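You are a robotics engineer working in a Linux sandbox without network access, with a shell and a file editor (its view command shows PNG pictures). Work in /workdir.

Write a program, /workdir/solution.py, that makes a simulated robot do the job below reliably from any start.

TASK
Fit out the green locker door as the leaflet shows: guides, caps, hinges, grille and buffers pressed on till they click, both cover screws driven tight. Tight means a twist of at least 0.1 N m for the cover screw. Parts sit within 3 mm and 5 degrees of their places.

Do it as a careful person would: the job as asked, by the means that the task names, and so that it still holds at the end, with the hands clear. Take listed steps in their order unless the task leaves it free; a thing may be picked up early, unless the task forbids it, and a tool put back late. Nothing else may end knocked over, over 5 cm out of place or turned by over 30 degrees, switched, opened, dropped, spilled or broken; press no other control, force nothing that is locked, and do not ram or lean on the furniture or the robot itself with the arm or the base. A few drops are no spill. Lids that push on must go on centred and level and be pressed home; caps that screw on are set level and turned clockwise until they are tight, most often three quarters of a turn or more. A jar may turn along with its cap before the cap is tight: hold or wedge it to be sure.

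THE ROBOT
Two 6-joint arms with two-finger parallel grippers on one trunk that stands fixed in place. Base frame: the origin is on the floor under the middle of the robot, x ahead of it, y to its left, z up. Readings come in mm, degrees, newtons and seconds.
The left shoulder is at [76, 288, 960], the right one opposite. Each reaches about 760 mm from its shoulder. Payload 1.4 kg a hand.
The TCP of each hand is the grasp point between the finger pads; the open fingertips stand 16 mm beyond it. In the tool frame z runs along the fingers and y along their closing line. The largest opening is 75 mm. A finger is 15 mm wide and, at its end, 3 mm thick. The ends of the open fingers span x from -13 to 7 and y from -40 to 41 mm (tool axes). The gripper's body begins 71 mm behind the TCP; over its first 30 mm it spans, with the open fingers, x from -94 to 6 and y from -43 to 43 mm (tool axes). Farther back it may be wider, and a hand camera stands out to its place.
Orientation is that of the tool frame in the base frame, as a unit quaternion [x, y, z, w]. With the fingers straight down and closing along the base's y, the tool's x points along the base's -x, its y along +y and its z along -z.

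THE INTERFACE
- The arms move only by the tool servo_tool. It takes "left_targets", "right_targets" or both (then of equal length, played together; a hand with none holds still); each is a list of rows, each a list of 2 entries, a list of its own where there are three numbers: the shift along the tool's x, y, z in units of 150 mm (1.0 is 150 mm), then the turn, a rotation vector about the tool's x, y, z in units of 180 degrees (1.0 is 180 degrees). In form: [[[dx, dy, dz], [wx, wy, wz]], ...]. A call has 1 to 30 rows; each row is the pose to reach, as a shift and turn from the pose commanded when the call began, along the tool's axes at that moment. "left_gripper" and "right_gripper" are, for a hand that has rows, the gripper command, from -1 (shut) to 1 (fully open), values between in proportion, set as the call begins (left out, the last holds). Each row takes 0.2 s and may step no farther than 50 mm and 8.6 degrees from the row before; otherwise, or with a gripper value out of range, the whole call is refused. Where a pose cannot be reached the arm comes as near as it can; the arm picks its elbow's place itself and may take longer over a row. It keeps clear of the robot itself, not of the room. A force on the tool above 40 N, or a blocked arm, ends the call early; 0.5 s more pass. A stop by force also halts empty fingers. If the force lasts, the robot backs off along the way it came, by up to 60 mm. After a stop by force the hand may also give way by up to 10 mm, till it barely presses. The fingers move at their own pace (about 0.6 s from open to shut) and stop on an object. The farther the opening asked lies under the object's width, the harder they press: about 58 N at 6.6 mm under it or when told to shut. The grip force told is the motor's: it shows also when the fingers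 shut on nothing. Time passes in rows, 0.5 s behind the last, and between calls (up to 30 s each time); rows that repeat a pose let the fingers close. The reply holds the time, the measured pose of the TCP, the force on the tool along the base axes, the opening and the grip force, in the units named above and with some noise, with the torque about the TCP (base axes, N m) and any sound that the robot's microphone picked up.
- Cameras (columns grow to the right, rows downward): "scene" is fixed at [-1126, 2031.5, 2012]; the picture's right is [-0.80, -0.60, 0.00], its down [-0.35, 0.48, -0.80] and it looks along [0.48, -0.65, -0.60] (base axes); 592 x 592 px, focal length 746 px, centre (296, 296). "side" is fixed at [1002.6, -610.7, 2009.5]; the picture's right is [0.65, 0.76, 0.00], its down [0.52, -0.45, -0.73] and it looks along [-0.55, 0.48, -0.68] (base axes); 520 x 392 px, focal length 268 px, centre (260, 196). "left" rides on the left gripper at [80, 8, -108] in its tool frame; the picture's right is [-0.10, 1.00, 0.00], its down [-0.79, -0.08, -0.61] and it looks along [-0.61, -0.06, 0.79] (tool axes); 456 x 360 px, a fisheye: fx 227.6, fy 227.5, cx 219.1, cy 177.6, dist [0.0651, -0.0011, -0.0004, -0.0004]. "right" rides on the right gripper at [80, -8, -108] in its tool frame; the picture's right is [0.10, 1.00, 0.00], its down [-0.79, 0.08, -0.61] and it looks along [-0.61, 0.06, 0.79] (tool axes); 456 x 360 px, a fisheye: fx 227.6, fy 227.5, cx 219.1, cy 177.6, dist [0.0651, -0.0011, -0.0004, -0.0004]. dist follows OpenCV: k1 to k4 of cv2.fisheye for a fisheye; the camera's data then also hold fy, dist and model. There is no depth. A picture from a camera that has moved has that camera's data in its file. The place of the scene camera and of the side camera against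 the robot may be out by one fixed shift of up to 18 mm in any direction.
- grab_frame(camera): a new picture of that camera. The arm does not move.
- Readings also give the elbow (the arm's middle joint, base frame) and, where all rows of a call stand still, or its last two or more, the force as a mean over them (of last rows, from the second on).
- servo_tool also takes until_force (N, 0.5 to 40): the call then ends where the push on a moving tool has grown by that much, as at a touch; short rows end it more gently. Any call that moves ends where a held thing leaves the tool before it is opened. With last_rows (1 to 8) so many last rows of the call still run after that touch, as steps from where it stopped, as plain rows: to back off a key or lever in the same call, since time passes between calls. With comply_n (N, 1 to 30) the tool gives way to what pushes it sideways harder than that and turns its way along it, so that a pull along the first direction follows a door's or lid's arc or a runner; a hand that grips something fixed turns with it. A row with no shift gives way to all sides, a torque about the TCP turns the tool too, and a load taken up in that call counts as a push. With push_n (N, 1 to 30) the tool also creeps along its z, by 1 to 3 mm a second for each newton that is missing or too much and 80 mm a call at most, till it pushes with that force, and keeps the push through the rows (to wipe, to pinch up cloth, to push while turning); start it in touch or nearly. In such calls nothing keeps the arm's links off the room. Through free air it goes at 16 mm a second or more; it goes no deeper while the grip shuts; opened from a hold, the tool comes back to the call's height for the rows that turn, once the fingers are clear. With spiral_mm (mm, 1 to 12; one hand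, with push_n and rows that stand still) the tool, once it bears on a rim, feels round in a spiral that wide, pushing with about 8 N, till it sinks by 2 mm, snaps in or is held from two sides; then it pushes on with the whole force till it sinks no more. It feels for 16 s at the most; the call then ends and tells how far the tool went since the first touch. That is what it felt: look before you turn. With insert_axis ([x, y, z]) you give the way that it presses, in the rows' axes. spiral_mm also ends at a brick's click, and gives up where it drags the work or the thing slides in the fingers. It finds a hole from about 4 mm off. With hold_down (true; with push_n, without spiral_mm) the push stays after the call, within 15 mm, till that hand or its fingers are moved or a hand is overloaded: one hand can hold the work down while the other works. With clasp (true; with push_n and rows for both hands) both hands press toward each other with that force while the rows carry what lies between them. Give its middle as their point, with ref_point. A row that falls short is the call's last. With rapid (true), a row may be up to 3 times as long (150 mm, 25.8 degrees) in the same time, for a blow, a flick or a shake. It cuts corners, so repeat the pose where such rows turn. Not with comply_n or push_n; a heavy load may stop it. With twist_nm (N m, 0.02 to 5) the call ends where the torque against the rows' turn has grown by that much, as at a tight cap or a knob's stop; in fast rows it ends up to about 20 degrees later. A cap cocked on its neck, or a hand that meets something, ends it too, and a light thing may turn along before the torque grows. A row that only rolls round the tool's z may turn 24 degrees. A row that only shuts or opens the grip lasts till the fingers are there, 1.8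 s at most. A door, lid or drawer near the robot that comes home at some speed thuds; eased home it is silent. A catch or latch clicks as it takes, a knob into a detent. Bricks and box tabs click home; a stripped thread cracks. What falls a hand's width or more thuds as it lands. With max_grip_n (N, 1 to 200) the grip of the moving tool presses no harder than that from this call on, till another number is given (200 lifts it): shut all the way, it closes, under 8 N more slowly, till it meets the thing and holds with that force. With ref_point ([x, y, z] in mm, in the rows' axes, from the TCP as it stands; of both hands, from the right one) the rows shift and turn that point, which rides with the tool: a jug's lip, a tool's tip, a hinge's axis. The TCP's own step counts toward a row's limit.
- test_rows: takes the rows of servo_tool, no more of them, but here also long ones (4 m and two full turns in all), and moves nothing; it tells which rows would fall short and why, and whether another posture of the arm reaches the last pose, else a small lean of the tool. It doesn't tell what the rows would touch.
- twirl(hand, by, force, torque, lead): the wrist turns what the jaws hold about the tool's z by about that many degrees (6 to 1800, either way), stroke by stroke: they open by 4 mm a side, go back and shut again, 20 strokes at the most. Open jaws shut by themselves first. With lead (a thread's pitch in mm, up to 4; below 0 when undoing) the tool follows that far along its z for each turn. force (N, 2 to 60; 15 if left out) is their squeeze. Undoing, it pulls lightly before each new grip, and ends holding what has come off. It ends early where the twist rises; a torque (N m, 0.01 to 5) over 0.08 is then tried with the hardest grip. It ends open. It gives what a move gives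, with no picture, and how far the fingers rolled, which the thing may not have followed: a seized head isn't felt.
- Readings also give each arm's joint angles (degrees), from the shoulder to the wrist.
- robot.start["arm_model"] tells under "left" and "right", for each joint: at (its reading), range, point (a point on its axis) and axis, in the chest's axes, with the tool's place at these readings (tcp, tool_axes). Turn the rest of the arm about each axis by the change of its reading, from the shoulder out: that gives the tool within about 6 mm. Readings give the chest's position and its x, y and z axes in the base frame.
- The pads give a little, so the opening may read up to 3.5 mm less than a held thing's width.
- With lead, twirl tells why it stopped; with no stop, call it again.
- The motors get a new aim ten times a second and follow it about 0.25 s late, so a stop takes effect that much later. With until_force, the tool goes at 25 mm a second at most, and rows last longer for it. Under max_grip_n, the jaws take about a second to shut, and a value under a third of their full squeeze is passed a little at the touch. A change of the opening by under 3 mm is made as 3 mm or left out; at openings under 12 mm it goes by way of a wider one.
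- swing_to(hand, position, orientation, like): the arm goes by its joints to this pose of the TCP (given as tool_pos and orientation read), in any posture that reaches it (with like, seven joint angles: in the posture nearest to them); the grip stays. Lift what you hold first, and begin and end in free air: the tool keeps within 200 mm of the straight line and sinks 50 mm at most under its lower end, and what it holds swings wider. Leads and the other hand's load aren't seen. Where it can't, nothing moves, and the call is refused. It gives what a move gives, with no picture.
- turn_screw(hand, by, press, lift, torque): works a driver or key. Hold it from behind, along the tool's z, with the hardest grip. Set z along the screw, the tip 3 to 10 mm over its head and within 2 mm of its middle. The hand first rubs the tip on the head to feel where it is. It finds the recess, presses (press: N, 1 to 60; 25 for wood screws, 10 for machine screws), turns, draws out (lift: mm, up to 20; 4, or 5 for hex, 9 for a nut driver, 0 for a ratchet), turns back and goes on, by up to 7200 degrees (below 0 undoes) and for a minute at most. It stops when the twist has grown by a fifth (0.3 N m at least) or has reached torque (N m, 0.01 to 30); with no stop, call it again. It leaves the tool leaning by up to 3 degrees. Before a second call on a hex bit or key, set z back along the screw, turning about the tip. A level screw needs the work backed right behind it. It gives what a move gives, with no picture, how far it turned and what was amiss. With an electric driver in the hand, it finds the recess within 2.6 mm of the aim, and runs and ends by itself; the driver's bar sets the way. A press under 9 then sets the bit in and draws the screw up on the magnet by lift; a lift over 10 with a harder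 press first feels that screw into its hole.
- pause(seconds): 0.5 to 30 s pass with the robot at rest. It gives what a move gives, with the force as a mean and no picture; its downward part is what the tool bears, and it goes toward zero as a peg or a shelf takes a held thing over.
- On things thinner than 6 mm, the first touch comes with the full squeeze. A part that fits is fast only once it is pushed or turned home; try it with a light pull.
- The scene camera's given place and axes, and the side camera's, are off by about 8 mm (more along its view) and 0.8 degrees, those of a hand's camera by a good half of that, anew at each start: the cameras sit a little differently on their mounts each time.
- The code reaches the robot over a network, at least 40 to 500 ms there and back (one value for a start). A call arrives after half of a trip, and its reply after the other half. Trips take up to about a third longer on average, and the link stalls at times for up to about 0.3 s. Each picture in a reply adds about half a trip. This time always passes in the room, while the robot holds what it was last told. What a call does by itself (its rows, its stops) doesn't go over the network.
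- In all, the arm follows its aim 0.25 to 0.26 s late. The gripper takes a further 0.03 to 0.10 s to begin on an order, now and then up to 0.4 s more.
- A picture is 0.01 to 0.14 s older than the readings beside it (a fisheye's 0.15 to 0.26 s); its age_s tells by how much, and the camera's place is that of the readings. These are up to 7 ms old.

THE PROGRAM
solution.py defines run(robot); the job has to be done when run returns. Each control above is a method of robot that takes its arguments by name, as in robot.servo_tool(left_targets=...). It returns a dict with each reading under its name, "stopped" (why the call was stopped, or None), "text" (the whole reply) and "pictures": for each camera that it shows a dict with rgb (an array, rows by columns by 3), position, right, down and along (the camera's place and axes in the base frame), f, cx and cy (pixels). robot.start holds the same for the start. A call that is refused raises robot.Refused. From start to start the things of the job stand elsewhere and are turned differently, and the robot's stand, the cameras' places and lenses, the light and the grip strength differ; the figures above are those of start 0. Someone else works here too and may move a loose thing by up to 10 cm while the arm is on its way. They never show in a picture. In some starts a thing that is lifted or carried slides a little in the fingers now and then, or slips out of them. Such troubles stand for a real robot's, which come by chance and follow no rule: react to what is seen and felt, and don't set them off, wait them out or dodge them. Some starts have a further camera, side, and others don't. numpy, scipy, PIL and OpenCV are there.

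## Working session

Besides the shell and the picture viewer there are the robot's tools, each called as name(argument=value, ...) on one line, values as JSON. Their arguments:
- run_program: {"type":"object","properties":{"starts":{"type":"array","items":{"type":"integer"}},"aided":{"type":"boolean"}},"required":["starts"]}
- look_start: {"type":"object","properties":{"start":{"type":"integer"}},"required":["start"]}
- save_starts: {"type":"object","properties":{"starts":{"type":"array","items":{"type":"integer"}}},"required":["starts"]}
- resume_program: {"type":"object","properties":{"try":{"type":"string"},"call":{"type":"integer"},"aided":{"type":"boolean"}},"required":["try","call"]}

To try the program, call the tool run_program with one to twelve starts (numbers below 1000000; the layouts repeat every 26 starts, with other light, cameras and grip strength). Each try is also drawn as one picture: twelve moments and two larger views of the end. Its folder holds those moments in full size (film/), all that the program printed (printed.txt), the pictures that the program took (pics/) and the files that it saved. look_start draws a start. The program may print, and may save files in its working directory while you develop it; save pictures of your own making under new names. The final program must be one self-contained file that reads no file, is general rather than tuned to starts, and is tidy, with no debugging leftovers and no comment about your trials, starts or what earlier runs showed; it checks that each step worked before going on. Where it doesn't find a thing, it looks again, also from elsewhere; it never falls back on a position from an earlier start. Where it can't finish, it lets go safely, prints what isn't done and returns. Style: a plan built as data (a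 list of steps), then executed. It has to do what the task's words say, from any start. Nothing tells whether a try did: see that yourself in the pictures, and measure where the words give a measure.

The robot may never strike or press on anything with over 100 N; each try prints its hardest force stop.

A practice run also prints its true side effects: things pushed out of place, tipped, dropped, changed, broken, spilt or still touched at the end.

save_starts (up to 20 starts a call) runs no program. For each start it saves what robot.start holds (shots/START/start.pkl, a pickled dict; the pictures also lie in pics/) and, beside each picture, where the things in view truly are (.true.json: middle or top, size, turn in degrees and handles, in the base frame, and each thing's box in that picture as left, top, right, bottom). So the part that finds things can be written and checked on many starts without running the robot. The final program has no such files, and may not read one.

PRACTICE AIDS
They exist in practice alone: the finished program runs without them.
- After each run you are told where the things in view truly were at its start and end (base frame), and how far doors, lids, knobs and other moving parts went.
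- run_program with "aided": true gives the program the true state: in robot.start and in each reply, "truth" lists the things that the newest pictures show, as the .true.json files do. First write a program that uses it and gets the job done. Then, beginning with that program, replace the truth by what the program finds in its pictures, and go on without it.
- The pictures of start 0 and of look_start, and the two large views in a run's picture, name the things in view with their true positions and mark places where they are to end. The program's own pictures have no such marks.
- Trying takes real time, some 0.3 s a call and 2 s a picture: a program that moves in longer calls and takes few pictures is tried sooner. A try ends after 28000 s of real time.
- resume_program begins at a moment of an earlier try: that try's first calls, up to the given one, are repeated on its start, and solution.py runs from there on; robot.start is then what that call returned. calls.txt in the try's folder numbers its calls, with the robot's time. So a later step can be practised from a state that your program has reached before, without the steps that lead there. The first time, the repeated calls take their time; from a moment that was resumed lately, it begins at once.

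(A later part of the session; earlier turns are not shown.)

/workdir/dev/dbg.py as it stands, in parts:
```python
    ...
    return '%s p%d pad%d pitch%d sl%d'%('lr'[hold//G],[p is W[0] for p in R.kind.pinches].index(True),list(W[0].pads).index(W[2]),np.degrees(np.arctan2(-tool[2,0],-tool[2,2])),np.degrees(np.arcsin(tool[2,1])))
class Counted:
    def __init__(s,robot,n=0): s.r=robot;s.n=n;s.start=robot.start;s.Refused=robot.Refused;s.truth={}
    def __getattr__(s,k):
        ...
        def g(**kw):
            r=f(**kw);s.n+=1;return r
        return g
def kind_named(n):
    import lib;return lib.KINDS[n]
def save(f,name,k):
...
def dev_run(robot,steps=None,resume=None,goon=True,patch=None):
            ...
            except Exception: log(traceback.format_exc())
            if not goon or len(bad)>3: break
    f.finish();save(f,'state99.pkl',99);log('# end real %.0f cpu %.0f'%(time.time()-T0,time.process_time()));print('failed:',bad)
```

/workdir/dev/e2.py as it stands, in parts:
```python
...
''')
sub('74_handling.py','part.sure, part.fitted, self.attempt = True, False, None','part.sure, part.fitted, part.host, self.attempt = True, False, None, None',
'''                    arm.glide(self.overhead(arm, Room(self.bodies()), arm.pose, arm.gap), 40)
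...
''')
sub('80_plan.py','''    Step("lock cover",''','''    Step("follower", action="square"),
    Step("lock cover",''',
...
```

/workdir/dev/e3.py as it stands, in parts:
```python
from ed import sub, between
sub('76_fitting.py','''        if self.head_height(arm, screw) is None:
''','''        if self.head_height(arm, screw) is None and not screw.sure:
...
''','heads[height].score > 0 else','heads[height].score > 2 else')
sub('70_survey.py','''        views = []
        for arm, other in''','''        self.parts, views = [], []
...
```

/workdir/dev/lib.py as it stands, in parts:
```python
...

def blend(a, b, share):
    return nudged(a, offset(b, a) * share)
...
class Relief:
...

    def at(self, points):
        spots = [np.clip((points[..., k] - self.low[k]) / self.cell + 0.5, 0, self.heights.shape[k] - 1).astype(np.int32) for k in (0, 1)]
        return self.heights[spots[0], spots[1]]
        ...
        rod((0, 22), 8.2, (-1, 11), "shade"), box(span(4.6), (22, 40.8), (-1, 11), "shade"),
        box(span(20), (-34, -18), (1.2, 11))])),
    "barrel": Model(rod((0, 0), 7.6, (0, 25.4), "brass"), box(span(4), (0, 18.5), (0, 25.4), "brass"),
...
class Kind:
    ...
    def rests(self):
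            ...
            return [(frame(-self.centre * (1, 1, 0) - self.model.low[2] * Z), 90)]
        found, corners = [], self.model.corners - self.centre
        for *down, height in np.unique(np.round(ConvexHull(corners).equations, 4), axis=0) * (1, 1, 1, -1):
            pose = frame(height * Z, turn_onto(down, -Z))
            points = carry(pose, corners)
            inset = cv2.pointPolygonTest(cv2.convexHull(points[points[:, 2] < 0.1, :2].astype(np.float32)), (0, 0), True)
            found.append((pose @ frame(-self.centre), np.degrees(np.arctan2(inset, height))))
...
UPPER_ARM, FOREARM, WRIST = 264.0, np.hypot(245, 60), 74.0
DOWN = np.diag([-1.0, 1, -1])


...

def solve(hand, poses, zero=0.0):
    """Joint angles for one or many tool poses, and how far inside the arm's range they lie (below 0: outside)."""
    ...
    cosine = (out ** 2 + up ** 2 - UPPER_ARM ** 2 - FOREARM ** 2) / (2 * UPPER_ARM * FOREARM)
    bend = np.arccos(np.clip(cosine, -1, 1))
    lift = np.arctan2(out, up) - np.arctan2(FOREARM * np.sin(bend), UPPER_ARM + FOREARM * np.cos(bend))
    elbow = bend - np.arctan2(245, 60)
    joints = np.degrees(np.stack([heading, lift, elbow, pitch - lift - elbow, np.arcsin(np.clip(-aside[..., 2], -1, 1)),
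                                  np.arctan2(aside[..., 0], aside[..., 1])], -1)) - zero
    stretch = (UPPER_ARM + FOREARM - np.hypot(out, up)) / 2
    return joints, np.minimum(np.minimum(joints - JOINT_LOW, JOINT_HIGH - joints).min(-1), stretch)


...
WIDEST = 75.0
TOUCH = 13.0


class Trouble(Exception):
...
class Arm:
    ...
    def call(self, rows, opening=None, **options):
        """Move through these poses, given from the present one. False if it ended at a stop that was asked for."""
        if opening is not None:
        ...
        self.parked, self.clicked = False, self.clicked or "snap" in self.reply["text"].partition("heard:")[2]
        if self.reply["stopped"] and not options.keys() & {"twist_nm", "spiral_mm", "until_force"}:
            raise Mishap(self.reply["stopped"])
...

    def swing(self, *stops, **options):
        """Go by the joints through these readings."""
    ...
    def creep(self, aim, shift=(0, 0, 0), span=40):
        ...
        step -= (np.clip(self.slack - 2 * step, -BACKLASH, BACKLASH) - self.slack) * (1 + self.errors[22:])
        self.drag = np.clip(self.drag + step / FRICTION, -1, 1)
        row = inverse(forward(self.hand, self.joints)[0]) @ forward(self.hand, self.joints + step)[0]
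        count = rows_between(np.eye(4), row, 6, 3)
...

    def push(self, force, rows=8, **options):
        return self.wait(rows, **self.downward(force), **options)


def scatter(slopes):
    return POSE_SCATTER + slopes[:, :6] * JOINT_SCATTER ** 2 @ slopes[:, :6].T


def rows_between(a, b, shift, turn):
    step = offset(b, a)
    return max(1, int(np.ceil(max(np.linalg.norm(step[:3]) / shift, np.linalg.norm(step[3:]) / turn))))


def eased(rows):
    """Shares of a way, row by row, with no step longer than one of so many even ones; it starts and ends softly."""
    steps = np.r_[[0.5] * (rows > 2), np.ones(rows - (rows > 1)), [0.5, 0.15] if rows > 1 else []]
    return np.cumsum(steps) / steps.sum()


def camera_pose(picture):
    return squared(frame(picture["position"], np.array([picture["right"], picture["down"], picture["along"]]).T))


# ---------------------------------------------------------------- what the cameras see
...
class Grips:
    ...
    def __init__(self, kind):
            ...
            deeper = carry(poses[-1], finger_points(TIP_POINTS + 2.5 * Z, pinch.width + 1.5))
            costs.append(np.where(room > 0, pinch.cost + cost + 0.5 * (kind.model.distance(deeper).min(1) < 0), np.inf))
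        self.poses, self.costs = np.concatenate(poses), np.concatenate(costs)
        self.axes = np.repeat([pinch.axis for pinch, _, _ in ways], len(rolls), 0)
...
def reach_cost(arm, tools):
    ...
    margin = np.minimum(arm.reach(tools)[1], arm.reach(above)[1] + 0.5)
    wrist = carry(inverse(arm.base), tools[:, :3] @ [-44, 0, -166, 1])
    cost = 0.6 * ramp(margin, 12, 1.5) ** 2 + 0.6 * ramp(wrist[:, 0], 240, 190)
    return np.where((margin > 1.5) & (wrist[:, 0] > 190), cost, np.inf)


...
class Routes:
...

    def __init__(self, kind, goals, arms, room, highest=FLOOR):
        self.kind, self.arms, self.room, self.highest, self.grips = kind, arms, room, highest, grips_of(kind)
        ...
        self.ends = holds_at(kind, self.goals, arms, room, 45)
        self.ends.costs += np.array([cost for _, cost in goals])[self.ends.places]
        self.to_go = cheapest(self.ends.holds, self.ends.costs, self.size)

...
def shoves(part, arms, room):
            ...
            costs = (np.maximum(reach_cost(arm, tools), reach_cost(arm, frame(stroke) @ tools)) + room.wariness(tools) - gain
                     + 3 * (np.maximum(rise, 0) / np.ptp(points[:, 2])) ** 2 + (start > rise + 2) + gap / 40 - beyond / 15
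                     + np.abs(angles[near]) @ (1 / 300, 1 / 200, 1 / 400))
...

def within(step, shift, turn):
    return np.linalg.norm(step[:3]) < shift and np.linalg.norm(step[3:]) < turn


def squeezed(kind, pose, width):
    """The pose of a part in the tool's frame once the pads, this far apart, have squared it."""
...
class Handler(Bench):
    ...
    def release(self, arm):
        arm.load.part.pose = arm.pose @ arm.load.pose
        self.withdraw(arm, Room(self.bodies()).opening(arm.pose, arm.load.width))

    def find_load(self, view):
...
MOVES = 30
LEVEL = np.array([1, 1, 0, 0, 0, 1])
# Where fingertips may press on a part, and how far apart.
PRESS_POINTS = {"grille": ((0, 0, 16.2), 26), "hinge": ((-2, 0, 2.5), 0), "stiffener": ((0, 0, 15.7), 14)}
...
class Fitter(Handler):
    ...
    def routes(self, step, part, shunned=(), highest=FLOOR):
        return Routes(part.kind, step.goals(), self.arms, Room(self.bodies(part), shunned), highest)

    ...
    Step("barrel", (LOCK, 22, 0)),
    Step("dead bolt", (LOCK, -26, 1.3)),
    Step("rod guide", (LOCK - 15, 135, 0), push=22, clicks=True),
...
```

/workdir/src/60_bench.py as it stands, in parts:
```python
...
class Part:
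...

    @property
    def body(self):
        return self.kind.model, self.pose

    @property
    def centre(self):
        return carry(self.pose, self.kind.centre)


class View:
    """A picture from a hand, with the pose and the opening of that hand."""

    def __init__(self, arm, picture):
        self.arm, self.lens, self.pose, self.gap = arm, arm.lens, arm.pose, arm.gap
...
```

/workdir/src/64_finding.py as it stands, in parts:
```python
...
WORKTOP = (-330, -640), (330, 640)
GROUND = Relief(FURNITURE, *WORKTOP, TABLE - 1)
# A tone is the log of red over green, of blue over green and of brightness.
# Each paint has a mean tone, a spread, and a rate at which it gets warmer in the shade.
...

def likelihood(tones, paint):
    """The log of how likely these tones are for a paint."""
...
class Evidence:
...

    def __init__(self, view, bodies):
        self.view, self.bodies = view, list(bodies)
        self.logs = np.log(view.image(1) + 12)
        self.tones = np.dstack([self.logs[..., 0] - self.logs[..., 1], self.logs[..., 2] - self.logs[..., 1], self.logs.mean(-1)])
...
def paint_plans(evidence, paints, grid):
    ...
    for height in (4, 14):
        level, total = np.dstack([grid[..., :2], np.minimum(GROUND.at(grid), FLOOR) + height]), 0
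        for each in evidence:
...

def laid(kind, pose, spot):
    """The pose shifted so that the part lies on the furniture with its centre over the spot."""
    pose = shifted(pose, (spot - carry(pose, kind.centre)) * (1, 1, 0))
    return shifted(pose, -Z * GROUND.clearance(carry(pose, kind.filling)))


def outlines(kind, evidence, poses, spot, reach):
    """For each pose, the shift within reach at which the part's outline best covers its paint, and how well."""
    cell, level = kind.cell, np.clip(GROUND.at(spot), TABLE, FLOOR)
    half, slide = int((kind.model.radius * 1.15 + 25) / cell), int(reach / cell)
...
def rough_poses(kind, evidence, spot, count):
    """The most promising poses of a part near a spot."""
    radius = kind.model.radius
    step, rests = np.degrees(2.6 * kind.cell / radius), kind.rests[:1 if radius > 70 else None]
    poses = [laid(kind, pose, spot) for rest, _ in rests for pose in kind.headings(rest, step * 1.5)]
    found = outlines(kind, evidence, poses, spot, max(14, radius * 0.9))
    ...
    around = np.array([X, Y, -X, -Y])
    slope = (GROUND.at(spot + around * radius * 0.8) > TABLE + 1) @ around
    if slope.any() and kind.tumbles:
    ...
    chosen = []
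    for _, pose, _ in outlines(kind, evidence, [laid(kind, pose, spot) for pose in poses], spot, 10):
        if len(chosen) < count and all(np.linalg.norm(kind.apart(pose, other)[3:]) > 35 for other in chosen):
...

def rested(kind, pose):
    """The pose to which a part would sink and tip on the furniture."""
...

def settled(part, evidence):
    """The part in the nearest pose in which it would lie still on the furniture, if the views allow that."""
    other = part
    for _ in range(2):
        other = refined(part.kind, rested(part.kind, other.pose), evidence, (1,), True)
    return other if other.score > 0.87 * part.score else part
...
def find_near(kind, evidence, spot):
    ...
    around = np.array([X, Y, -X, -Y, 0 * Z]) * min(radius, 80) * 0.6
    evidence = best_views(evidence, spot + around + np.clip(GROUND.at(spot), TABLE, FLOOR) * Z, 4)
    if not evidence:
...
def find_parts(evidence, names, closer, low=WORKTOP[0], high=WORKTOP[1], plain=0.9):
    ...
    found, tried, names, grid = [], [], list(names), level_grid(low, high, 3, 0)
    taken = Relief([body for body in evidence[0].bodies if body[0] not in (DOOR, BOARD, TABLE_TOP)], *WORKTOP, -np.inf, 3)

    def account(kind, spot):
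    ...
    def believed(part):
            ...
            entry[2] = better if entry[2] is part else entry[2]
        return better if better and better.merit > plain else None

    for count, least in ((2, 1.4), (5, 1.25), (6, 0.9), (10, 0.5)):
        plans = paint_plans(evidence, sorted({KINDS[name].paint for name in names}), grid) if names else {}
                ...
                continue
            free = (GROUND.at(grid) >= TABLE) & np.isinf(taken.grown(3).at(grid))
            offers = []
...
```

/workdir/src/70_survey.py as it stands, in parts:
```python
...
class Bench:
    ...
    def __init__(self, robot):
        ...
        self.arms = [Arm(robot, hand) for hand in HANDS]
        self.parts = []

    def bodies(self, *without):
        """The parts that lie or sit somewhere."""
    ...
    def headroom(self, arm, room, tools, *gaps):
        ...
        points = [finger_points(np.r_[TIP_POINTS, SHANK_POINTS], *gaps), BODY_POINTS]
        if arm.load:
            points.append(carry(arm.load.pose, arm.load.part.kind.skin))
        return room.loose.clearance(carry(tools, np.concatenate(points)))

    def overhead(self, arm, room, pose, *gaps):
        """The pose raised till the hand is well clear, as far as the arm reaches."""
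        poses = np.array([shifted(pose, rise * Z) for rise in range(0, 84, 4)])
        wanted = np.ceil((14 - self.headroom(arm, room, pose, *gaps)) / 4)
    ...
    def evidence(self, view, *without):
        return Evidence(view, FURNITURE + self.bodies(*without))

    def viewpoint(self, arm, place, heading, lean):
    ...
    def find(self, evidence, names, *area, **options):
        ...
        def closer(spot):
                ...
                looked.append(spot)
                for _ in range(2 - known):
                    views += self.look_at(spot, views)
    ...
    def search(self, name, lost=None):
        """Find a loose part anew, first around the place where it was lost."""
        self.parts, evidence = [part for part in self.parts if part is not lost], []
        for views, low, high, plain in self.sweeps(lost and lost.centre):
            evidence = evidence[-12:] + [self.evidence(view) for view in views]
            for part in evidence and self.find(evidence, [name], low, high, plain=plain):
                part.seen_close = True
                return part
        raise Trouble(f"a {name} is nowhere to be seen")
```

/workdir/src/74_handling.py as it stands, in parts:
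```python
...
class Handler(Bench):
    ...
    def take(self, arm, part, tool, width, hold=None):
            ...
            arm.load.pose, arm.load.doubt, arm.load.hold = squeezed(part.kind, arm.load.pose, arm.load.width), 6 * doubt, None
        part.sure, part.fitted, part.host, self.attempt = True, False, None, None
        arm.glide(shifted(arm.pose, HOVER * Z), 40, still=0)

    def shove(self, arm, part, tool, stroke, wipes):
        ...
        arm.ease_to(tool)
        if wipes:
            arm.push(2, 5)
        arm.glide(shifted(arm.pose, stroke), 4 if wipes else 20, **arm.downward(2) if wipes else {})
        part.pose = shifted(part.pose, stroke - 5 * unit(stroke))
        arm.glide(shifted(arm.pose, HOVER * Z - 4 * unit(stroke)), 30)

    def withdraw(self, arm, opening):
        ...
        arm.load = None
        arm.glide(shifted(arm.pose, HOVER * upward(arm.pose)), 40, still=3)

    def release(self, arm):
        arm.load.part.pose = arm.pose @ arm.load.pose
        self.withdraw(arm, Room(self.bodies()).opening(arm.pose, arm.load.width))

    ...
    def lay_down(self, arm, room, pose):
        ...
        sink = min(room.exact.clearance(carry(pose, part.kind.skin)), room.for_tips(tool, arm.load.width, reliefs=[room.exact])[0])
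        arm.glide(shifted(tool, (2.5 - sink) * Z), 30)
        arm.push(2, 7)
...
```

```bash
cd /workdir/dev; cat > /tmp/e1.py <<'E'
from ed import sub,between
sub('20_models.py','box(span(20), (-34, -18), (1.2, 11))','box(span(20), (-34, -18), (4.2, 11))')
sub('80_plan.py','(LOCK, -26, 1.3)','(LOCK, -26, 4.2)')
sub('25_kinds.py','''        found, corners = [], self.model.corners - self.centre
''','''        found, corners = [], self.model.corners - self.centre
        if self.symmetry is ROUND:
            sides = np.array(list(itertools.product(BOTH, BOTH)))
            corners = np.array([(*side * np.hypot(x, y).round(2), z) for x, y, z in self.model.corners for side in sides]) - self.centre * Z
''')
sub('40_kinematics.py','''DOWN = np.diag([-1.0, 1, -1])
''','''# A straighter elbow than this may flip over, and then the force readings run wild.
LEAST_BEND = 10.0
ELBOW_STRAIGHT = -np.degrees(np.arctan2(245, 60))
# Balls around the hand's bulky places (centre in the tool's frame, radius), which have to stay ahead of the trunk.
HAND_BALLS = np.array([(85, 0, -115, 18), (-44, 0, -166, 28), (-76, 28, -85, 20), (-76, -28, -85, 20)])
TRUNK = 173.0
DOWN = np.diag([-1.0, 1, -1])
''','def solve(hand, poses, zero=0.0):','def solve(hand, poses, zero=(0,) * 6):',
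'''    bend = np.arccos(np.clip(cosine, -1, 1))
''','''    straightest = np.cos(np.radians(LEAST_BEND + max(zero[2], -3)))
    bend = np.arccos(np.clip(cosine, -1, straightest))
''','elbow = bend - np.arctan2(245, 60)','elbow = bend + np.radians(ELBOW_STRAIGHT)',
'''    stretch = (UPPER_ARM + FOREARM - np.hypot(out, up)) / 2
    return joints, np.minimum(np.minimum(joints - JOINT_LOW, JOINT_HIGH - joints).min(-1), stretch)
''','''    stretch = (straightest - cosine) * UPPER_ARM * FOREARM / (UPPER_ARM + FOREARM) / 2
    ahead = (poses[..., 0, :3] @ HAND_BALLS[:, :3].T - HAND_BALLS[:, 3]).min(-1) + poses[..., 0, 3] - TRUNK
    return joints, np.min([np.minimum(joints - JOINT_LOW, JOINT_HIGH - joints).min(-1), stretch, ahead / 3], 0)
''')
sub('50_arm.py','''not options.keys() & {"twist_nm", "spiral_mm", "until_force"}''','''not options.keys() & {"twist_nm", "push_n"}''',
'''False if it ended at a stop that was asked for.''','''False if a push or a twist was stopped.''',
'''        self.drag = np.clip(self.drag + step / FRICTION, -1, 1)
''','''        step[2] = max(step[2], min(0, ELBOW_STRAIGHT + LEAST_BEND - 1 - self.joints[2]))
        self.drag = np.clip(self.drag + step / FRICTION, -1, 1)
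''','''    def swing(self, *stops''','''    def rise(self, shift):
        """Get clear of what was touched. The arm's springs may take up much of the first move."""
        goal = shifted(self.pose, shift)
        for _ in range(3):
            if offset(goal, self.pose)[2] > 6:
                self.glide(goal, 40, still=3)

    def swing(self, *stops''','''    def push(self, force, rows=8, **options):
        return self.wait(rows, **self.downward(force), **options)
''','''    def push(self, force, rows=8, **options):
        return self.wait(rows, **self.downward(min(force, 33 * np.cos(np.radians(strut(self.pose))))), **options)

    def wipe(self, goal):
        """Slide the hand to a pose while it presses lightly, asking for more till the soft wrist has truly followed."""
        start, asked = self.pose, np.zeros(6)
        for _ in range(9):
            step = offset(goal, self.pose) * LEVEL
            if within(step, 0.8, 1.5) or step[:2] @ offset(goal, start)[:2] < 0:
                break
            step[:2] *= np.clip(3 / (np.linalg.norm(step[:2]) + 1e-6), 0.5, 1.6)
            self.glide(nudged(self.pose, step), 10, still=2, **self.downward(2))
            asked += step
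        log("   wiped", offset(goal, start), offset(self.pose, start), asked)  #DBG
        excess = (asked - offset(self.pose, start)) * LEVEL
        if not within(excess, 4, 4):
            self.glide(nudged(self.pose, -0.6 * excess), 25, **self.downward(2))


def strut(tools):
    """The slant of the line from the soft wrist to the fingertips. A hand that presses down pushes along it."""
    return np.degrees(np.arccos(-tools[..., 2, :3] @ unit((44, 0, 240))))
''','TOUCH = 13.0\n','TOUCH = 13.0\nLEVEL = np.array([1, 1, 0, 0, 0, 1])\n')
sub('74_handling.py','''def within(step, shift, turn):
    return np.linalg.norm(step[:3]) < shift and np.linalg.norm(step[3:]) < turn


''','')
sub('10_geometry.py','''def blend(a, b, share):''','''def within(step, shift, turn):
    return np.linalg.norm(step[:3]) < shift and np.linalg.norm(step[3:]) < turn


def blend(a, b, share):''','''    def at(self, points):
''','''    def plateaus(self):
        """The same without pins, rims and walls."""
        other = copy.copy(self)
        other.heights = cv2.morphologyEx(self.heights, cv2.MORPH_OPEN, np.ones((17, 17)))
        return other

    def at(self, points):
''')
sub('76_fitting.py','LEVEL = np.array([1, 1, 0, 0, 0, 1])\n','')
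# routes
sub('66_routes.py','''    wrist = carry(inverse(arm.base), tools[:, :3] @ [-44, 0, -166, 1])
    cost = 0.6 * ramp(margin, 12, 1.5) ** 2 + 0.6 * ramp(wrist[:, 0], 240, 190)
    return np.where((margin > 1.5) & (wrist[:, 0] > 190), cost, np.inf)
''','''    return np.where(margin > 1, 0.6 * ramp(margin, 12, 1) ** 2, np.inf)
''','''            costs.append(np.where(room > 0, pinch.cost + cost + 0.5 * (kind.model.distance(deeper).min(1) < 0), np.inf))
''','''            foot_hidden = (poses[-1][:, :3, 3] * poses[-1][:, :3, 0]).sum(1) > 30
            costs.append(np.where(room > 0, pinch.cost + cost + 0.5 * (kind.model.distance(deeper).min(1) < 0) + 0.4 * foot_hidden, np.inf))
''','def __init__(self, kind, goals, arms, room, highest=FLOOR):','def __init__(self, kind, goals, arms, room, highest=FLOOR, pressed=False):',
'''        self.ends.costs += np.array([cost for _, cost in goals])[self.ends.places]
''','''        self.ends.costs += np.array([cost for _, cost in goals])[self.ends.places] + (2.5 if pressed else 0.4) * (strut(self.ends.tools) / 45) ** 2
''','(start > rise + 2) + gap / 40','np.clip((start - rise) / 2, 0, 1) + (start - rise) / 12 + gap / 40')
sub('76_fitting.py','Room(self.bodies(part), shunned), highest)','Room(self.bodies(part), shunned), highest,\n                      step.clicks and step.name not in PRESS_POINTS)')
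E
python /tmp/e1.py && python build.py && python -c "
from lib import *
for n in ('cover screw','buffer','push cap'):
    print(n,[(round(s),p[2,:3].round(2).tolist(),p[2,3].round(1)) for p,s in KINDS[n].rests])
"; cat pl.py p3.py
```

```text
from sv import *
import sys,time
def desc(arms,R,hold,tool): return dbg.describe(R,hold,tool)
for s in sys.argv[1:]:
    A,V,T=load(s);P=[Part(KINDS[n],p) for n,p,_,_ in pickle.load(open(f'/tmp/fp{s}.pkl','rb'))]
    E=[Evidence(v,FURNITURE) for v in V if not setattr(v.arm,'cast',np.array([0,-.06,4.8],np.float32))];P.append(find_leaflet(E));del E
    print('==',s,inverse(A[0].base)[:3,3].round());legs=0
    for st in PLAN[1:]:
        if st.action!='fit': continue
        t=time.time();best=None
        for p in [p for p in P if p.kind.name==st.name and not p.fitted]:
            R=Routes(p.kind,st.goals(),A,Room([q.body for q in P if q is not p]));b=R.best_pick(p.pose)
            if best is None or b[0]<best[0][0]: best=b,p,R
        if best is None: print(st.name,'absent');continue
        (c,hold,tool),p,R=best;out=[]
        for k in range(6):
            if np.isinf(c): out.append('NO ROUTE seat%.1f at %s'%(R.ends.costs.min(initial=99),p.centre.round()));t1=time.time();g=rough_grips(p,A,R.room);out.append('rough %.0fs '%(time.time()-t1)+(' '.join('%.1f p%d r%d gap%d'%(c,np.degrees(np.arcsin(-T[2,0])),np.degrees(np.arcsin(T[2,1])),gap) for c,a,T,gap in g[:1])));break
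            out.append(desc(A,R,hold,tool));pose,goal=R.best_place(hold);legs+=1
            out[-1]+='>%d'%np.degrees(np.arctan2(-(pose@R.grips.poses[hold%len(R.grips.poses)])[2,0],-(pose@R.grips.poses[hold%len(R.grips.poses)])[2,2]))
            if goal is not None: out[-1]+=' goal%d'%goal;break
            out[-1]+=' @%d,%d'%tuple(pose[:2,3]);_,hold,tool=R.best_pick(rested(p.kind,pose));c=c if np.isfinite(_) else _
        print('%-11s %.1f %.0fs'%(st.name,c,time.time()-t),' | '.join(out),flush=True)
        p.pose,p.fitted=st.seat,True
    print('legs',legs)
from sv import *
import time
for s,c in eval(sys.argv[1]):
    A,V,T=load(str(s));P=[Part(KINDS[n],p) for n,p,_,_ in pickle.load(open(f'/tmp/fp{s}.pkl','rb'))]
    E=[Evidence(v,FURNITURE) for v in V if not setattr(v.arm,'cast',np.array([0,-.06,4.8],np.float32))];P.append(find_leaflet(E));del E
    p=min(P,key=lambda p:np.linalg.norm(p.centre-c));print(s,p.kind.name,p.centre,'leaflet',P[-1].pose[:3,3],rotvec(P[-1].pose),'far',[(q.kind.name,int(remoteness(A,q.centre))) for q in P[:-1] if remoteness(A,q.centre)>0])
    room=Room([q.body for q in P if q is not p])
    for k in range(3):
        g=rough_grips(p,A,room);print(' rough',[round(x[0],1) for x in g[:2]])
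        if g and g[0][0]<2.2: break
        t=time.time();S=shoves(p,A,room)
        for c,a,T,st,w in S[:2]: print('  %.1fs %.1f'%(time.time()-t,c),a.hand,'tip',carry(T,(0,0,15.5)),'z',T[:3,2].round(2).tolist(),'yz %.2f'%T[2,1],st,w,'margin %.1f'%a.reach(T)[1])
        if not S: break
        p.pose=shifted(p.pose,S[0][3]-5*unit(S[0][3]))Traceback (most recent call last):
  File "/tmp/e1.py", line 1, in <module>
    from ed import sub,between
ModuleNotFoundError: No module named 'ed'
```

```bash
cd /workdir/dev; cp -r ../src /tmp/src_bak1; PYTHONPATH=. python /tmp/e1.py && python build.py && python -c "
from lib import *
for n in ('cover screw','buffer','push cap'):
    print(n,[(round(s),p[2,:3].round(2).tolist(),p[2,3].round(1)) for p,s in KINDS[n].rests])
"
```

```text
cover screw [(35, [0.98, 0.0, 0.19], np.float64(2.8)), (35, [-0.0, 0.0, -1.0], np.float64(18.0)), (10, [0.0, 0.0, 1.0], np.float64(0.0)), (0, [0.7, 0.0, -0.71], np.float64(16.0))]
buffer [(45, [1.0, 0.0, 0.0], np.float64(7.1)), (29, [0.0, 0.0, 1.0], np.float64(0.0)), (24, [-0.0, 0.0, -1.0], np.float64(22.0))]
push cap [(42, [0.0, 0.0, 1.0], np.float64(0.0)), (37, [1.0, 0.0, 0.0], np.float64(8.0)), (9, [0.34, 0.0, -0.94], np.float64(18.6))]
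```

```bash
cd /workdir/dev; cat > /tmp/e2.py <<'E'
from ed import sub,between
sub('10_geometry.py','''    def plateaus(self):
        """The same without pins, rims and walls."""
        other = copy.copy(self)
        other.heights = cv2.morphologyEx(self.heights, cv2.MORPH_OPEN, np.ones((17, 17)))
        return other

''','')
sub('64_finding.py','''GROUND = Relief(FURNITURE, *WORKTOP, TABLE - 1)
''','','''def likelihood(tones, paint):''','''class Ground(Relief):
    """What loose parts can lie on: the furniture and the parts that are fitted."""

    def __init__(self, fitted=()):
        super().__init__(FURNITURE + list(fitted), *WORKTOP, TABLE - 1)
        self.plateaus = copy.copy(self)
        self.plateaus.heights = cv2.morphologyEx(np.maximum(self.heights, TABLE), cv2.MORPH_OPEN, np.ones((25, 25)))

    def level(self, spots):
        """The height around these spots, but for pins, rims and walls."""
        return self.plateaus.at(spots)

    def laid(self, kind, pose, spot):
        """The pose shifted so that the part lies with its centre over the spot."""
        pose = shifted(pose, (spot - carry(pose, kind.centre)) * (1, 1, 0))
        return shifted(pose, -Z * self.clearance(carry(pose, kind.filling)))

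    def rested(self, kind, pose):
        """The pose to which a part would sink and tip."""
        leans = np.mgrid[-4:5, -4:5, 0:1].reshape(3, -1).T
        centre = carry(pose, kind.centre)
        for step in (4, 0.9, 0.2):
            turns = Rotation.from_rotvec(leans * step, degrees=True).as_matrix()
            sinks = self.clearance((carry(pose, kind.filling) - centre) @ turns.swapaxes(1, 2) + centre)
            pose = nudged(pose, np.r_[0, 0, 0, leans[np.argmax(sinks - 1e-4 * np.abs(leans).sum(1))] * step], centre)
        return self.laid(kind, pose, centre)


GROUND = Ground()


def likelihood(tones, paint):''','''    def __init__(self, view, bodies):
        self.view, self.bodies = view, list(bodies)
''','''    def __init__(self, view, bodies, ground=GROUND):
        self.view, self.bodies, self.ground = view, list(bodies), ground
''','np.minimum(GROUND.at(grid), FLOOR) + height','evidence[0].ground.level(grid) + height',
'''def laid(kind, pose, spot):
    """The pose shifted so that the part lies on the furniture with its centre over the spot."""
    pose = shifted(pose, (spot - carry(pose, kind.centre)) * (1, 1, 0))
    return shifted(pose, -Z * GROUND.clearance(carry(pose, kind.filling)))


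''','','kind.cell, np.clip(GROUND.at(spot), TABLE, FLOOR)','kind.cell, evidence[0].ground.level(spot)',
'''    radius = kind.model.radius
    step, rests''','''    radius, ground = kind.model.radius, evidence[0].ground
    step, rests''','poses = [laid(kind, pose, spot) for rest','poses = [ground.laid(kind, pose, spot) for rest',
'slope = (GROUND.at(spot + around * radius * 0.8) > TABLE + 1) @ around','''heights = ground.level(spot + around * radius * 0.8)
    slope = (heights > heights.min() + 4) @ around''','[laid(kind, pose, spot) for pose in poses], spot, 10)','[ground.laid(kind, pose, spot) for pose in poses], spot, 10)',
'lie still on the furniture, if','lie still, if','rested(part.kind, other.pose), evidence','evidence[0].ground.rested(part.kind, other.pose), evidence',
'np.clip(GROUND.at(spot), TABLE, FLOOR) * Z, 4)','evidence[0].ground.level(spot) * Z, 4)',
'''    taken = Relief([body for body in evidence[0].bodies if body[0] not in (DOOR, BOARD, TABLE_TOP)], *WORKTOP, -np.inf, 3)
''','''    ground = evidence[0].ground
    taken = Relief(evidence[0].bodies, *WORKTOP, TABLE - 1)
''','(GROUND.at(grid) >= TABLE) & np.isinf(taken.grown(3).at(grid))','(ground.at(grid) >= TABLE) & ~widened(taken.at(grid) > ground.at(grid), 3)',
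'''        return better if better and better.merit > plain else None
''','''        return better if better and better.merit * np.sqrt(np.clip(better.score / 35, 0, 1)) > plain else None
''','(6, 0.9), (10, 0.5))','(6, 0.9), (10, 0.5), (25, 0.5))')
between('64_finding.py','def rested(kind, pose):','def settled','')
sub('70_survey.py','''        return Evidence(view, FURNITURE + self.bodies(*without))
''','''        return Evidence(view, FURNITURE + self.bodies(*without), self.ground)
''','''        self.parts = []

''','''        self.parts, self.ground = [], GROUND

''','range(2 - known)','range(max(1, 2 - known))','''        self.parts, evidence = [part for part in self.parts if part is not lost], []
''','''        self.parts, evidence = [part for part in self.parts if part is not lost], []
        self.ground = Ground(part.body for part in self.parts if part.fitted)
''','''                part.seen_close = True
                return part
''','''                part.seen_close = True
                return part
            stay = lost and evidence and refined(lost.kind, lost.pose, best_views(evidence, lost.centre[None], 4), (4, 2, 2, 1, 1))
            if stay and stay.merit > plain - 0.15:
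                self.parts.append(stay)
                return stay
''')
sub('74_handling.py','''        arm.glide(shifted(tool, (2.5 - sink) * Z), 30)
        arm.push(2, 7)
        self.release(arm)
        part.pose, part.level = rested(part.kind, part.pose), True
''','''        arm.glide(shifted(tool, (5 - sink) * Z), 30)
        arm.ease_to(shifted(tool, (-0.7 - sink) * Z))
        self.release(arm)
        part.pose, part.level = GROUND.rested(part.kind, part.pose), True
''','''        arm.glide(shifted(arm.pose, HOVER * upward(arm.pose)), 40, still=3)

    def release''','''        arm.rise(HOVER * upward(arm.pose))

    def release''','''        if wipes:
            arm.push(2, 5)
        arm.glide(shifted(arm.pose, stroke), 4 if wipes else 20, **arm.downward(2) if wipes else {})
        part.pose = shifted(part.pose, stroke - 5 * unit(stroke))
        arm.glide(shifted(arm.pose, HOVER * Z - 4 * unit(stroke)), 30)
''','''        if wipes:
            arm.push(2, 5)
        arm.glide(shifted(arm.pose, stroke), 4 if wipes else 20, **arm.downward(2) if wipes else {})
        part.pose = shifted(part.pose, stroke - 5 * unit(stroke))
        arm.rise(HOVER * Z - 4 * unit(stroke))
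''','''                    if arm.load:
                        arm.wait(3)
                        self.check_grip(arm)
                    arm.glide(self.overhead(arm, Room(self.bodies()), arm.pose, arm.gap), 40)
''','''                    if arm.load:
                        arm.wait(3)
                        self.check_grip(arm)
                    if arm.load and arm.clicked:
                        self.release(arm)
                    arm.rise(offset(self.overhead(arm, Room(self.bodies()), arm.pose, arm.gap), arm.pose)[:3])
''','''        part.sure, part.fitted, part.host, self.attempt = True, False, None, None
        arm.glide(shifted(arm.pose, HOVER * Z), 40, still=0)
''','''        part.sure, part.fitted, part.host, self.attempt, arm.clicked = True, False, None, None, False
        arm.glide(shifted(arm.pose, HOVER * Z), 40, still=0)
''')
E
PYTHONPATH=. python /tmp/e2.py; grep -n "rested\|laid(" ../src/*.py *.py | grep -v "^lib" | cut -c1-140
```

```text
../src/64_finding.py:36:    def laid(self, kind, pose, spot):
../src/64_finding.py:41:    def rested(self, kind, pose):
../src/64_finding.py:49:        return self.laid(kind, pose, centre)
../src/64_finding.py:223:    poses = [ground.laid(kind, pose, spot) for rest, _ in rests for pose in kind.headings(rest, step * 1.5)]
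../src/64_finding.py:240:    for _, pose, _ in outlines(kind, evidence, [ground.laid(kind, pose, spot) for pose in poses], spot, 10):
../src/64_finding.py:270:        other = refined(part.kind, evidence[0].ground.rested(part.kind, other.pose), evidence, (1,), True)
../src/74_handling.py:144:        part.pose, part.level = GROUND.rested(part.kind, part.pose), True
pl.py:21:            out[-1]+=' @%d,%d'%tuple(pose[:2,3]);_,hold,tool=R.best_pick(rested(p.kind,pose));c=c if np.isfinite(_) else _
```

```bash
cd /workdir/dev; cat > /tmp/e3.py <<'E'
from ed import sub,between
between('50_arm.py','        start, asked = self.pose, np.zeros(6)','        log("   wiped"','''        start, asked, gain = self.pose, np.zeros(6), 1.0
        for _ in range(10):
            before, step = self.pose, offset(goal, self.pose) * LEVEL
            if within(step, 0.8, 1.5) or step[:2] @ offset(goal, start)[:2] < 0:
                break
            step[:2] *= min(gain, 7 / (np.linalg.norm(step[:2]) + 1e-6))
            self.glide(nudged(before, step), 10, still=2, **self.downward(2))
            followed = offset(self.pose, before)[:2] @ step[:2] > 0.4 * step[:2] @ step[:2]
            asked, gain = asked + step, 1.0 if followed else 1.7 * gain
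''')
sub('60_bench.py','''        return carry(self.pose, self.kind.centre)
''','''        return carry(self.pose, self.kind.centre)

    @property
    def plainness(self):
        """Its merit, less where that rests on few pixels."""
        return self.merit * np.sqrt(np.clip(self.score / 35, 0, 1))
''')
sub('64_finding.py','better.merit * np.sqrt(np.clip(better.score / 35, 0, 1)) > plain','better.plainness > plain')
between('70_survey.py','            for part in evidence and self.find(','        raise Trouble(f"a {name} is nowhere','''            found = evidence and self.find(evidence, [name], low, high, plain=plain)
            if lost and evidence and not found:
                stayed = refined(lost.kind, lost.pose, best_views(evidence, lost.centre[None], 4), (4, 2, 2, 1, 1))
                found = [stayed] * (stayed.plainness > plain - 0.15)
                self.parts += found
            if found:
                found[0].seen_close = True
                return found[0]
''')
between('76_fitting.py','            arm.ease_to(shifted(self.attempt, shift), np.clip','        load.hold, part.seen_close','''            arm.ease_to(shifted(self.attempt, shift), np.clip(part.kind.model.radius, 25, 120))
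            if leans and step.framed:
                arm.ease_to(shifted(self.attempt, shift * (1, 1, 0)))
                arm.creep(arm.pose, 2 * unit(seat[:3, 2] * (1, 1, 0)))
            else:
                arm.push(min(step.push, 5), 10)
                self.press_home(arm, step, aim, rim, feeling and strut(arm.pose) < 35, leans)
                arm.push(1, 4)
            above = height(arm, aim)
            if arm.clicked or (abs(above) < 2.5 if step.pressed_in_hand else above < max(3, rim - 4)):
                self.release(arm)
                return self.inspect(arm, part, step)
            self.feel_rim(arm, rim - above, rim / 2 if step.clicks else 2.5)
''')
sub('76_fitting.py','''            if short() and step.clicks and step.name not in PRESS_POINTS and height(arm, seat) < 2:
                arm.push(30)
''','''            if short() and step.pressed_in_hand and height(arm, seat) < 2.5:
                arm.push(1, 4)
                arm.push(step.push + 4)
''','''    def feel_rim(self, arm, seat, rim):''','''    def feel_rim(self, arm, rise, limit):''',
'''        pose, rise = arm.pose @ arm.load.pose, rim - height(arm, seat)
        if abs(rise) < 2.5:
''','''        pose = arm.pose @ arm.load.pose
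        if abs(rise) < limit:
''','highest,\n                      step.clicks and step.name not in PRESS_POINTS)','highest, step.pressed_in_hand)',
'''        arm.clicked = False
        for tries''','''        for tries''',
'''            free = ranked(refined(kind, pose, evidence, (4, 2, 2, 1, 1), False, 0.6) for pose in (shifted(seat, 4 * Z), released))[0]
''','''            starts = [shifted(seat, 4 * Z), released] + [shifted(seat, (x, 0, 3)) for x in (-6, 6) if step.framed and not arm.clicked]
            free = ranked(refined(kind, pose, evidence, (4, 2, 2, 1, 1), False, 0.6) for pose in starts)[0]
''')
between('76_fitting.py','        arm.ease_to(shifted(part.pose @ grip, 3 * Z))','        self.inspect(arm, part, step)\n\n    def stroke','''        arm.ease_to(shifted(part.pose @ grip, 2 * Z))
        arm.clicked, miss = False, part.kind.apart(step.seat, part.pose) * LEVEL
        log("  press", part.kind.apart(step.seat, part.pose))  #DBG
        if step.framed and angle_between(part.pose[:3, 2], Z) > 3.5 and not feeling:
            miss[:2] += 2.5 * unit(part.pose[:2, 2])
        goal = nudged(arm.pose, 1.1 * miss, part.centre)
        arm.push(2, 6)
        arm.wipe(goal)
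        part.pose = nudged(part.pose, miss / 2, part.centre)
        if feeling and not arm.clicked and strut(arm.pose) < 35:
            arm.push(8, 10, spiral_mm=3)
        if within(miss, 2.5, 4) and not arm.clicked:
            arm.push(step.push + 4 * feeling)
            arm.push(1, 5)
        arm.rise(HOVER * Z)
''')
sub('80_plan.py','''    """A part goes to a place on the door. It is pushed with some force, and may be set down with a lean where the arms are short."""
''','''    """A part goes to a place on the door, perhaps into a frame or onto another part.

    It is pushed with some force, and may be set down with a lean where the arms are short."""
''','''    on: str | None = None
''','''    framed: bool = False
    on: str | None = None
''','''    def goals(self):''','''    @property
    def pressed_in_hand(self):
        return self.clicks and self.name not in PRESS_POINTS

    def goals(self):''','push=25, clicks=True, lean=40)','push=23, clicks=True, lean=40, framed=True)')
sub('/workdir/dev/dbg.py','''            r=f(**kw);s.n+=1;return r
''','''            r=f(**kw);s.n+=1
            if r.get('time_s',0)>CAP[0]: CAP[0]+=200;raise Overtime()
            return r
''','class Counted:','CAP=[3400]\nclass Overtime(Exception): pass\nclass Counted:',
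'if not goon or len(bad)>3: break','if not goon or len(bad)>3 or isinstance(e,Overtime): break')
sub('/workdir/dev/pl.py','rested(p.kind,pose)','GROUND.rested(p.kind,pose)','for q in P if q is not p]));','for q in P if q is not p]),FLOOR,st.pressed_in_hand);')
E
PYTHONPATH=. python /tmp/e3.py; python build.py; (python pl.py 26 27 29 47 48 33 > /tmp/pl1.txt 2>&1 &  python pl.py 46 36 45 41 38 63 > /tmp/pl2.txt 2>&1; wait); cat /tmp/pl1.txt /tmp/pl2.txt | grep -E "==|legs|NO ROUTE|guide|cap|buffer|screw|grille|Error|line" | sed 's/ pad[0-9]//g; s/pitch//g; s/ sl0//g; s/ @[-0-9,]*//g' | cut -c1-110
```

```text
Still running in the background as job /tmp/bash_jobs.1000/901f13fe81e1 (pid 10292).
```

```bash
cd /workdir/dev; python - <<'E'
from ed import sub
sub('74_handling.py','''        arm.load.part.pose = arm.pose @ arm.load.pose
        self.withdraw''','''        arm.load.part.pose, arm.load.part.fitted = arm.pose @ arm.load.pose, arm.clicked
        self.withdraw''')
sub('76_fitting.py','''        arm.rise(HOVER * Z)
        self.inspect''','''        part.fitted = arm.clicked
        arm.rise(HOVER * Z)
        self.inspect''','(arm.clicked and home.sharpness > 0.5)','(arm.clicked and (home.sharpness > 0.5 or len(views) > 2 and free.sharpness < home.sharpness + 0.5))')
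E
cat /tmp/pl1.txt /tmp/pl2.txt | grep -E "==|legs|NO ROUTE|guide|cap|buffer|screw|grille|Error|line" | sed 's/ pad[0-9]//g; s/pitch//g; s/ sl0//g; s/ @[-0-9,]*//g' | cut -c1-110
```

```text
== 26 [ 540. -120.  770.]
rod guide   2.5 24s l p0 50>-40 | l p1 10>10 goal0
rod guide   3.7 12s l p0 44>-40 | r p1 15>15 goal0
cover screw 2.2 10s r p0 54>-24 goal0
cover screw 2.7 4s r p0 44>-35 goal0
grille      1.6 0s r p0 -4>-4 goal3
push cap    6.1 5s r p0 44>45 | l p0 -35>55 | l p0 25>24 goal0
push cap    inf 1s NO ROUTE seat0.2 at [195.  34.  -5.] | rough 1s 
buffer      1.9 11s r p1 39>40 goal0
buffer      3.1 10s r p0 50>-40 | r p1 10>10 goal0
legs 24
== 27 [528.  30. 760.]
rod guide   4.0 26s l p1 0>0 | l p0 -35>54 | l p1 10>10 goal0
rod guide   5.2 12s l p0 0>0 | l p1 -35>55 | r p1 10>10 goal0
cover screw 2.9 10s r p0 49>-30 goal0
cover screw 5.3 5s r p0 30>30 | r p0 -29>49 goal0
grille      3.1 10s r p0 50>49 goal4
push cap    2.0 5s r p0 19>20 | l p0 5>4 goal0
push cap    inf 2s NO ROUTE seat0.9 at [165. -62.  -4.] | rough 1s 
buffer      3.1 20s r p0 49>-40 | l p1 10>10 goal0
buffer      3.7 10s r p0 40>-40 | r p1 10>10 goal0
legs 26
== 29 [540. -24. 760.]
rod guide   3.0 13s l p0 -25>54 | l p1 10>10 goal0
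rod guide   inf 3s NO ROUTE seat0.1 at [-11. 439.   3.] | rough 3s 0.5 p-9 r0 gap31
cover screw 4.5 5s l p0 -1>40 | l p0 -29>49 goal0
cover screw inf 3s NO ROUTE seat0.3 at [-100. -193.    4.] | rough 3s 0.5 p1 r0 gap24
grille      2.1 12s r p0 -20>-20 goal3
push cap    2.3 10s r p0 39>40 | l p0 0>0 goal0
push cap    5.4 5s r p0 44>45 | r p0 -35>55 | r p0 5>4 goal0
buffer      3.3 21s r p0 50>-40 | l p1 10>10 goal0
buffer      5.3 10s r p0 35>35 | r p0 -35>55 | r p1 10>10 goal0
legs 28
== 47 [ 534. -174.  780.]
dead bolt   inf 2s NO ROUTE seat0.2 at [148. 248.   5.] | rough 2s 1.0 p44 r0 gap47
rod guide   2.5 12s r p1 49>-40 | r p1 10>10 goal0
rod guide   inf 4s NO ROUTE seat0.1 at [-98. 221.   8.] | rough 4s 0.5 p-10 r0 gap40
cover screw 3.3 11s r p0 39>-40 | r p0 28>0 goal0
cover screw inf 9s NO ROUTE seat0.3 at [-211. -201.   -5.] | rough 4s 0.7 p8 r0 gap16
grille      3.0 12s r p0 46 sl-8>55 | r p0 0>0 goal2
push cap    1.5 0s r p0 24>24 goal0
push cap    1.5 0s r p0 24>24 goal0
buffer      3.2 19s r p1 49>-40 | r p1 10>10 goal0
buffer      3.6 11s r p0 45>-40 | r p1 10>10 goal0
legs 24
== 48 [ 534. -114.  750.]
rod guide   3.0 25s l p1 -24>54 | l p1 10>10 goal0
rod guide   4.2 12s l p0 10>10 | l p0 -35>55 | r p1 10>10 goal0
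cover screw 4.0 10s r p0 0>0 | r p0 54>-24 goal0
cover screw 4.0 5s r p0 0>0 | r p0 54>-24 goal0
grille      1.4 0s r p0 -5>-4 goal2
push cap    1.9 5s r p0 29>30 goal0
push cap    1.6 0s r p0 35>35 goal0
buffer      4.8 11s r p0 5>4 | r p0 -35>55 | r p1 10>10 goal0
buffer      inf 2s NO ROUTE seat0.4 at [ 179. -215.   -5.] | rough 2s 0.7 p44 r0 gap28
legs 27
== 33 [528.  30. 760.]
rod guide   2.4 12s l p1 49>-40 | l p1 10>10 goal0
rod guide   inf 4s NO ROUTE seat0.1 at [-211.  308.    2.] | rough 4s 0.5 p-28 r0 gap31
cover screw 2.1 9s r p0 -24>54 goal0
cover screw 2.2 5s r p0 49>-30 goal0
grille      3.0 11s r p0 49>49 goal4
push cap    2.0 9s r p0 -15>-15 | l p0 5>4 goal0
push cap    1.5 0s r p0 34>35 goal0
buffer      5.6 19s r p2 40>40 | l p0 -35>55 | l p1 10>10 goal0
buffer      5.9 10s r p1 45>45 | r p0 -35>55 | r p1 10>10 goal0
legs 25
== 46 [522.  18. 770.]
barrel      inf 4s NO ROUTE seat0.2 at [-215.  267.   -5.] | rough 3s 1.2 p1 r14 gap32
rod guide   2.5 25s l p0 49>-40 | l p1 10>10 goal0
rod guide   2.6 12s l p0 -34>55 | r p1 10>10 goal0
cover screw inf 4s NO ROUTE seat0.3 at [-148. -255.    4.] | rough 3s 0.3 p1 r0 gap24
cover screw inf 3s NO ROUTE seat0.3 at [-210. -245.   -7.] | rough 3s 1.5 p14 r0 gap24
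grille      3.1 12s r p0 49>49 goal4
push cap    2.1 5s r p0 41>45 | l p0 5>4 goal0
push cap    inf 2s NO ROUTE seat0.9 at [ 198. -299.   -4.] | rough 2s 1.1 p49 r0 gap20
buffer      5.0 12s r p0 15>15 | r p0 -34>55 | l p1 10>10 goal0
buffer      inf 2s NO ROUTE seat0.4 at [ 161. -101.   -5.] | rough 1s 
legs 21
== 36 [ 540. -162.  790.]
rod guide   2.8 26s r p1 40>-45 | r p1 9>10 goal0
rod guide   4.0 13s l p1 0>0 | l p1 -35>55 | r p1 10>10 goal0
cover screw 4.0 10s r p0 0>0 | r p0 54>-24 goal0
cover screw 4.1 5s r p0 0>0 | r p0 54>-24 goal0
grille      1.6 0s r p0 25>24 goal2
push cap    1.4 0s r p0 24>24 goal0
push cap    0.3 0s r p0 10>10 goal0
buffer      5.6 19s r p2 40>40 | l p0 -35>55 | r p1 10>10 goal0
buffer      5.6 11s r p2 40>40 | r p0 -34>55 | r p1 10>10 goal0
legs 32
== 45 [576. -60. 760.]
rod guide   3.1 21s l p0 -25>54 | l p1 15>15 goal0
rod guide   5.6 10s r p0 -5>-4 | r p1 54>-35 | r p1 -5>-4 goal0
cover screw 3.0 4s r p0 44>-34 goal0
cover screw inf 3s NO ROUTE seat0.3 at [-207. -200.   -7.] | rough 3s 4.2 p-24 r-28 gap19
grille      2.6 10s r p0 0>0 goal6
push cap    4.0 8s r p0 -10>-10 | l p0 35>34 goal0
push cap    1.2 0s r p0 25>24 goal0
buffer      6.2 8s r p2 45>45 | r p0 -35>55 | l p1 15>15 goal0
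buffer      inf 2s NO ROUTE seat0.4 at [ 112. -192.    7.] | rough 2s 0.9 p44 r0 gap19
legs 27
== 41 [492. -72. 760.]
rod guide   2.3 29s l p1 -35>54 | l p1 9>10 goal0
rod guide   3.2 14s l p1 -19>55 | r p1 9>10 goal0
cover screw 2.2 13s r p0 -24>55 goal0
cover screw 2.3 6s r p0 49>-30 goal0
grille      1.1 0s r p0 34>35 goal0
push cap    1.6 0s r p0 30>30 goal0
push cap    0.3 0s r p0 10>10 goal0
buffer      5.1 21s r p0 15>15 | r p0 -35>55 | l p1 10>10 goal0
buffer      5.4 11s r p0 39>40 | r p0 -35>55 | r p1 10>10 goal0
legs 25
== 38 [474. -18. 760.]
rod guide   2.9 28s l p1 -24>54 | l p1 10>10 goal0
rod guide   4.0 14s l p1 0>0 | l p1 -34>55 | r p1 10>10 goal0
cover screw 2.3 6s r p0 49>-30 goal0
cover screw inf 3s NO ROUTE seat0.3 at [-213. -236.   -8.] | rough 3s 1.4 p1 r0 gap16
grille      3.1 13s r p0 42 sl9>54 | r p0 -24>-24 goal0
push cap    1.8 10s r p0 0>0 | l p0 10>10 goal0
push cap    2.1 5s l p0 39>40 | r p0 10>10 goal0
buffer      3.2 22s r p1 49>-40 | l p1 10>10 goal0
buffer      5.4 10s r p0 40>40 | r p0 -35>55 | r p1 10>10 goal0
legs 27
== 63 [528. -60. 750.]
dead bolt   inf 7s NO ROUTE seat0.2 at [ 136. -303.    3.] | rough 2s 0.8 p43 r-7 gap35
rod guide   2.5 25s l p1 49>-40 | l p1 10>10 goal0
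rod guide   5.2 11s l p1 24>24 | l p1 -35>55 | r p1 10>10 goal0
cover screw 2.1 10s r p0 -24>54 goal0
cover screw 2.2 5s r p0 49>-30 goal0
grille      2.0 0s r p0 -9>-10 goal3
push cap    2.9 8s r p0 25>25 | l p0 25>24 goal0
push cap    3.1 4s l p0 51>-40 | r p0 5>4 goal0
```

```bash
cd /workdir/dev; kill -- -$(cat /tmp/bash_jobs.1000/901f13fe81e1/pid) 2>/dev/null; python build.py; cat > ../solution.py <<'E'
import sys; sys.path.insert(0,'/workdir/dev')
import lib,dbg
def patch(f): f.ground=lib.GROUND
def run(robot):
    dbg.dev_run(robot,steps=[15],resume='/workdir/runs/032_start97/state15.pkl',patch=patch)
E
```

```text
(no output)
```

resume_program(try="032_start97", call=1184)

```text
start 97: the program ran to its end; ended at 3404 s after 416 calls; force stops 0; side effects: none; picture: runs/036_start97/film.png
truly, at the start (base frame, mm): lock case middle [450.0, 149.0, 757.0], turned 177.0 degrees; latch follower middle [369.0, 230.0, 754.0], turned 154.0 degrees; profile barrel middle [597.0, 184.0, 765.0], turned -74.0 degrees; dead bolt middle [652.0, 215.0, 764.0], turned 102.0 degrees; flat latch rod middle [590.0, 275.0, 766.0], turned 0.0 degrees; flat latch rod middle [590.0, 325.0, 766.0], turned 0.0 degrees; green lock cover middle [439.0, -473.0, 768.0], turned 94.0 degrees; door stiffener middle [423.0, -70.0, 760.0], turned -90.0 degrees; rod guide middle [367.0, 78.0, 748.0], turned 136.0 degrees; push cap middle [605.0, -281.0, 761.0], turned 80.0 degrees; clip-on hinge middle [392.0, -303.0, 765.0], turned 7.0 degrees; cover screw middle [445.0, -258.0, 756.0], turned 58.0 degrees; rod guide middle [442.0, 301.0, 760.0], turned 130.0 degrees; push cap middle [643.0, -308.0, 761.0], turned -146.0 degrees; clip-on hinge middle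 [532.0, -386.0, 765.0], turned 33.0 degrees; cover screw middle [379.0, -273.0, 744.0], turned -177.0 degrees
truly, at the end (base frame, mm): lock case middle [551.0, -69.0, 762.0], turned -90.0 degrees; latch follower middle [550.0, -69.0, 771.0], turned 91.0 degrees; flat latch rod middle [565.0, -153.0, 774.0], turned -90.0 degrees; flat latch rod middle [535.0, 17.0, 773.0], turned 90.0 degrees; green lock cover middle [550.0, -70.0, 774.0], turned 91.0 degrees; door stiffener middle [424.0, -70.0, 760.0], turned -90.0 degrees; rod guide middle [565.0, -204.0, 771.0], turned -90.0 degrees; push cap middle [605.0, -281.0, 761.0], turned 80.0 degrees; door buffer middle [697.0, -263.0, 759.0], turned -117.0 degrees; clip-on hinge middle [394.0, -310.0, 765.0], turned 7.0 degrees; cover screw middle [550.0, -1.0, 785.0], turned 159.0 degrees; rod guide middle [535.0, 66.0, 770.0], turned 90.0 degrees; push cap middle [644.0, -308.0, 761.0], turned -146.0 degrees; door buffer middle [776.0, -263.0, 747.0], turned 117.0 degrees; clip-on hinge middle [533.0, -386.0, 765.0], turned 32.0 degrees; cover screw middle [550.0, -137.0, 785.0], turned 21.0 degrees
failed: ['15 ']
```

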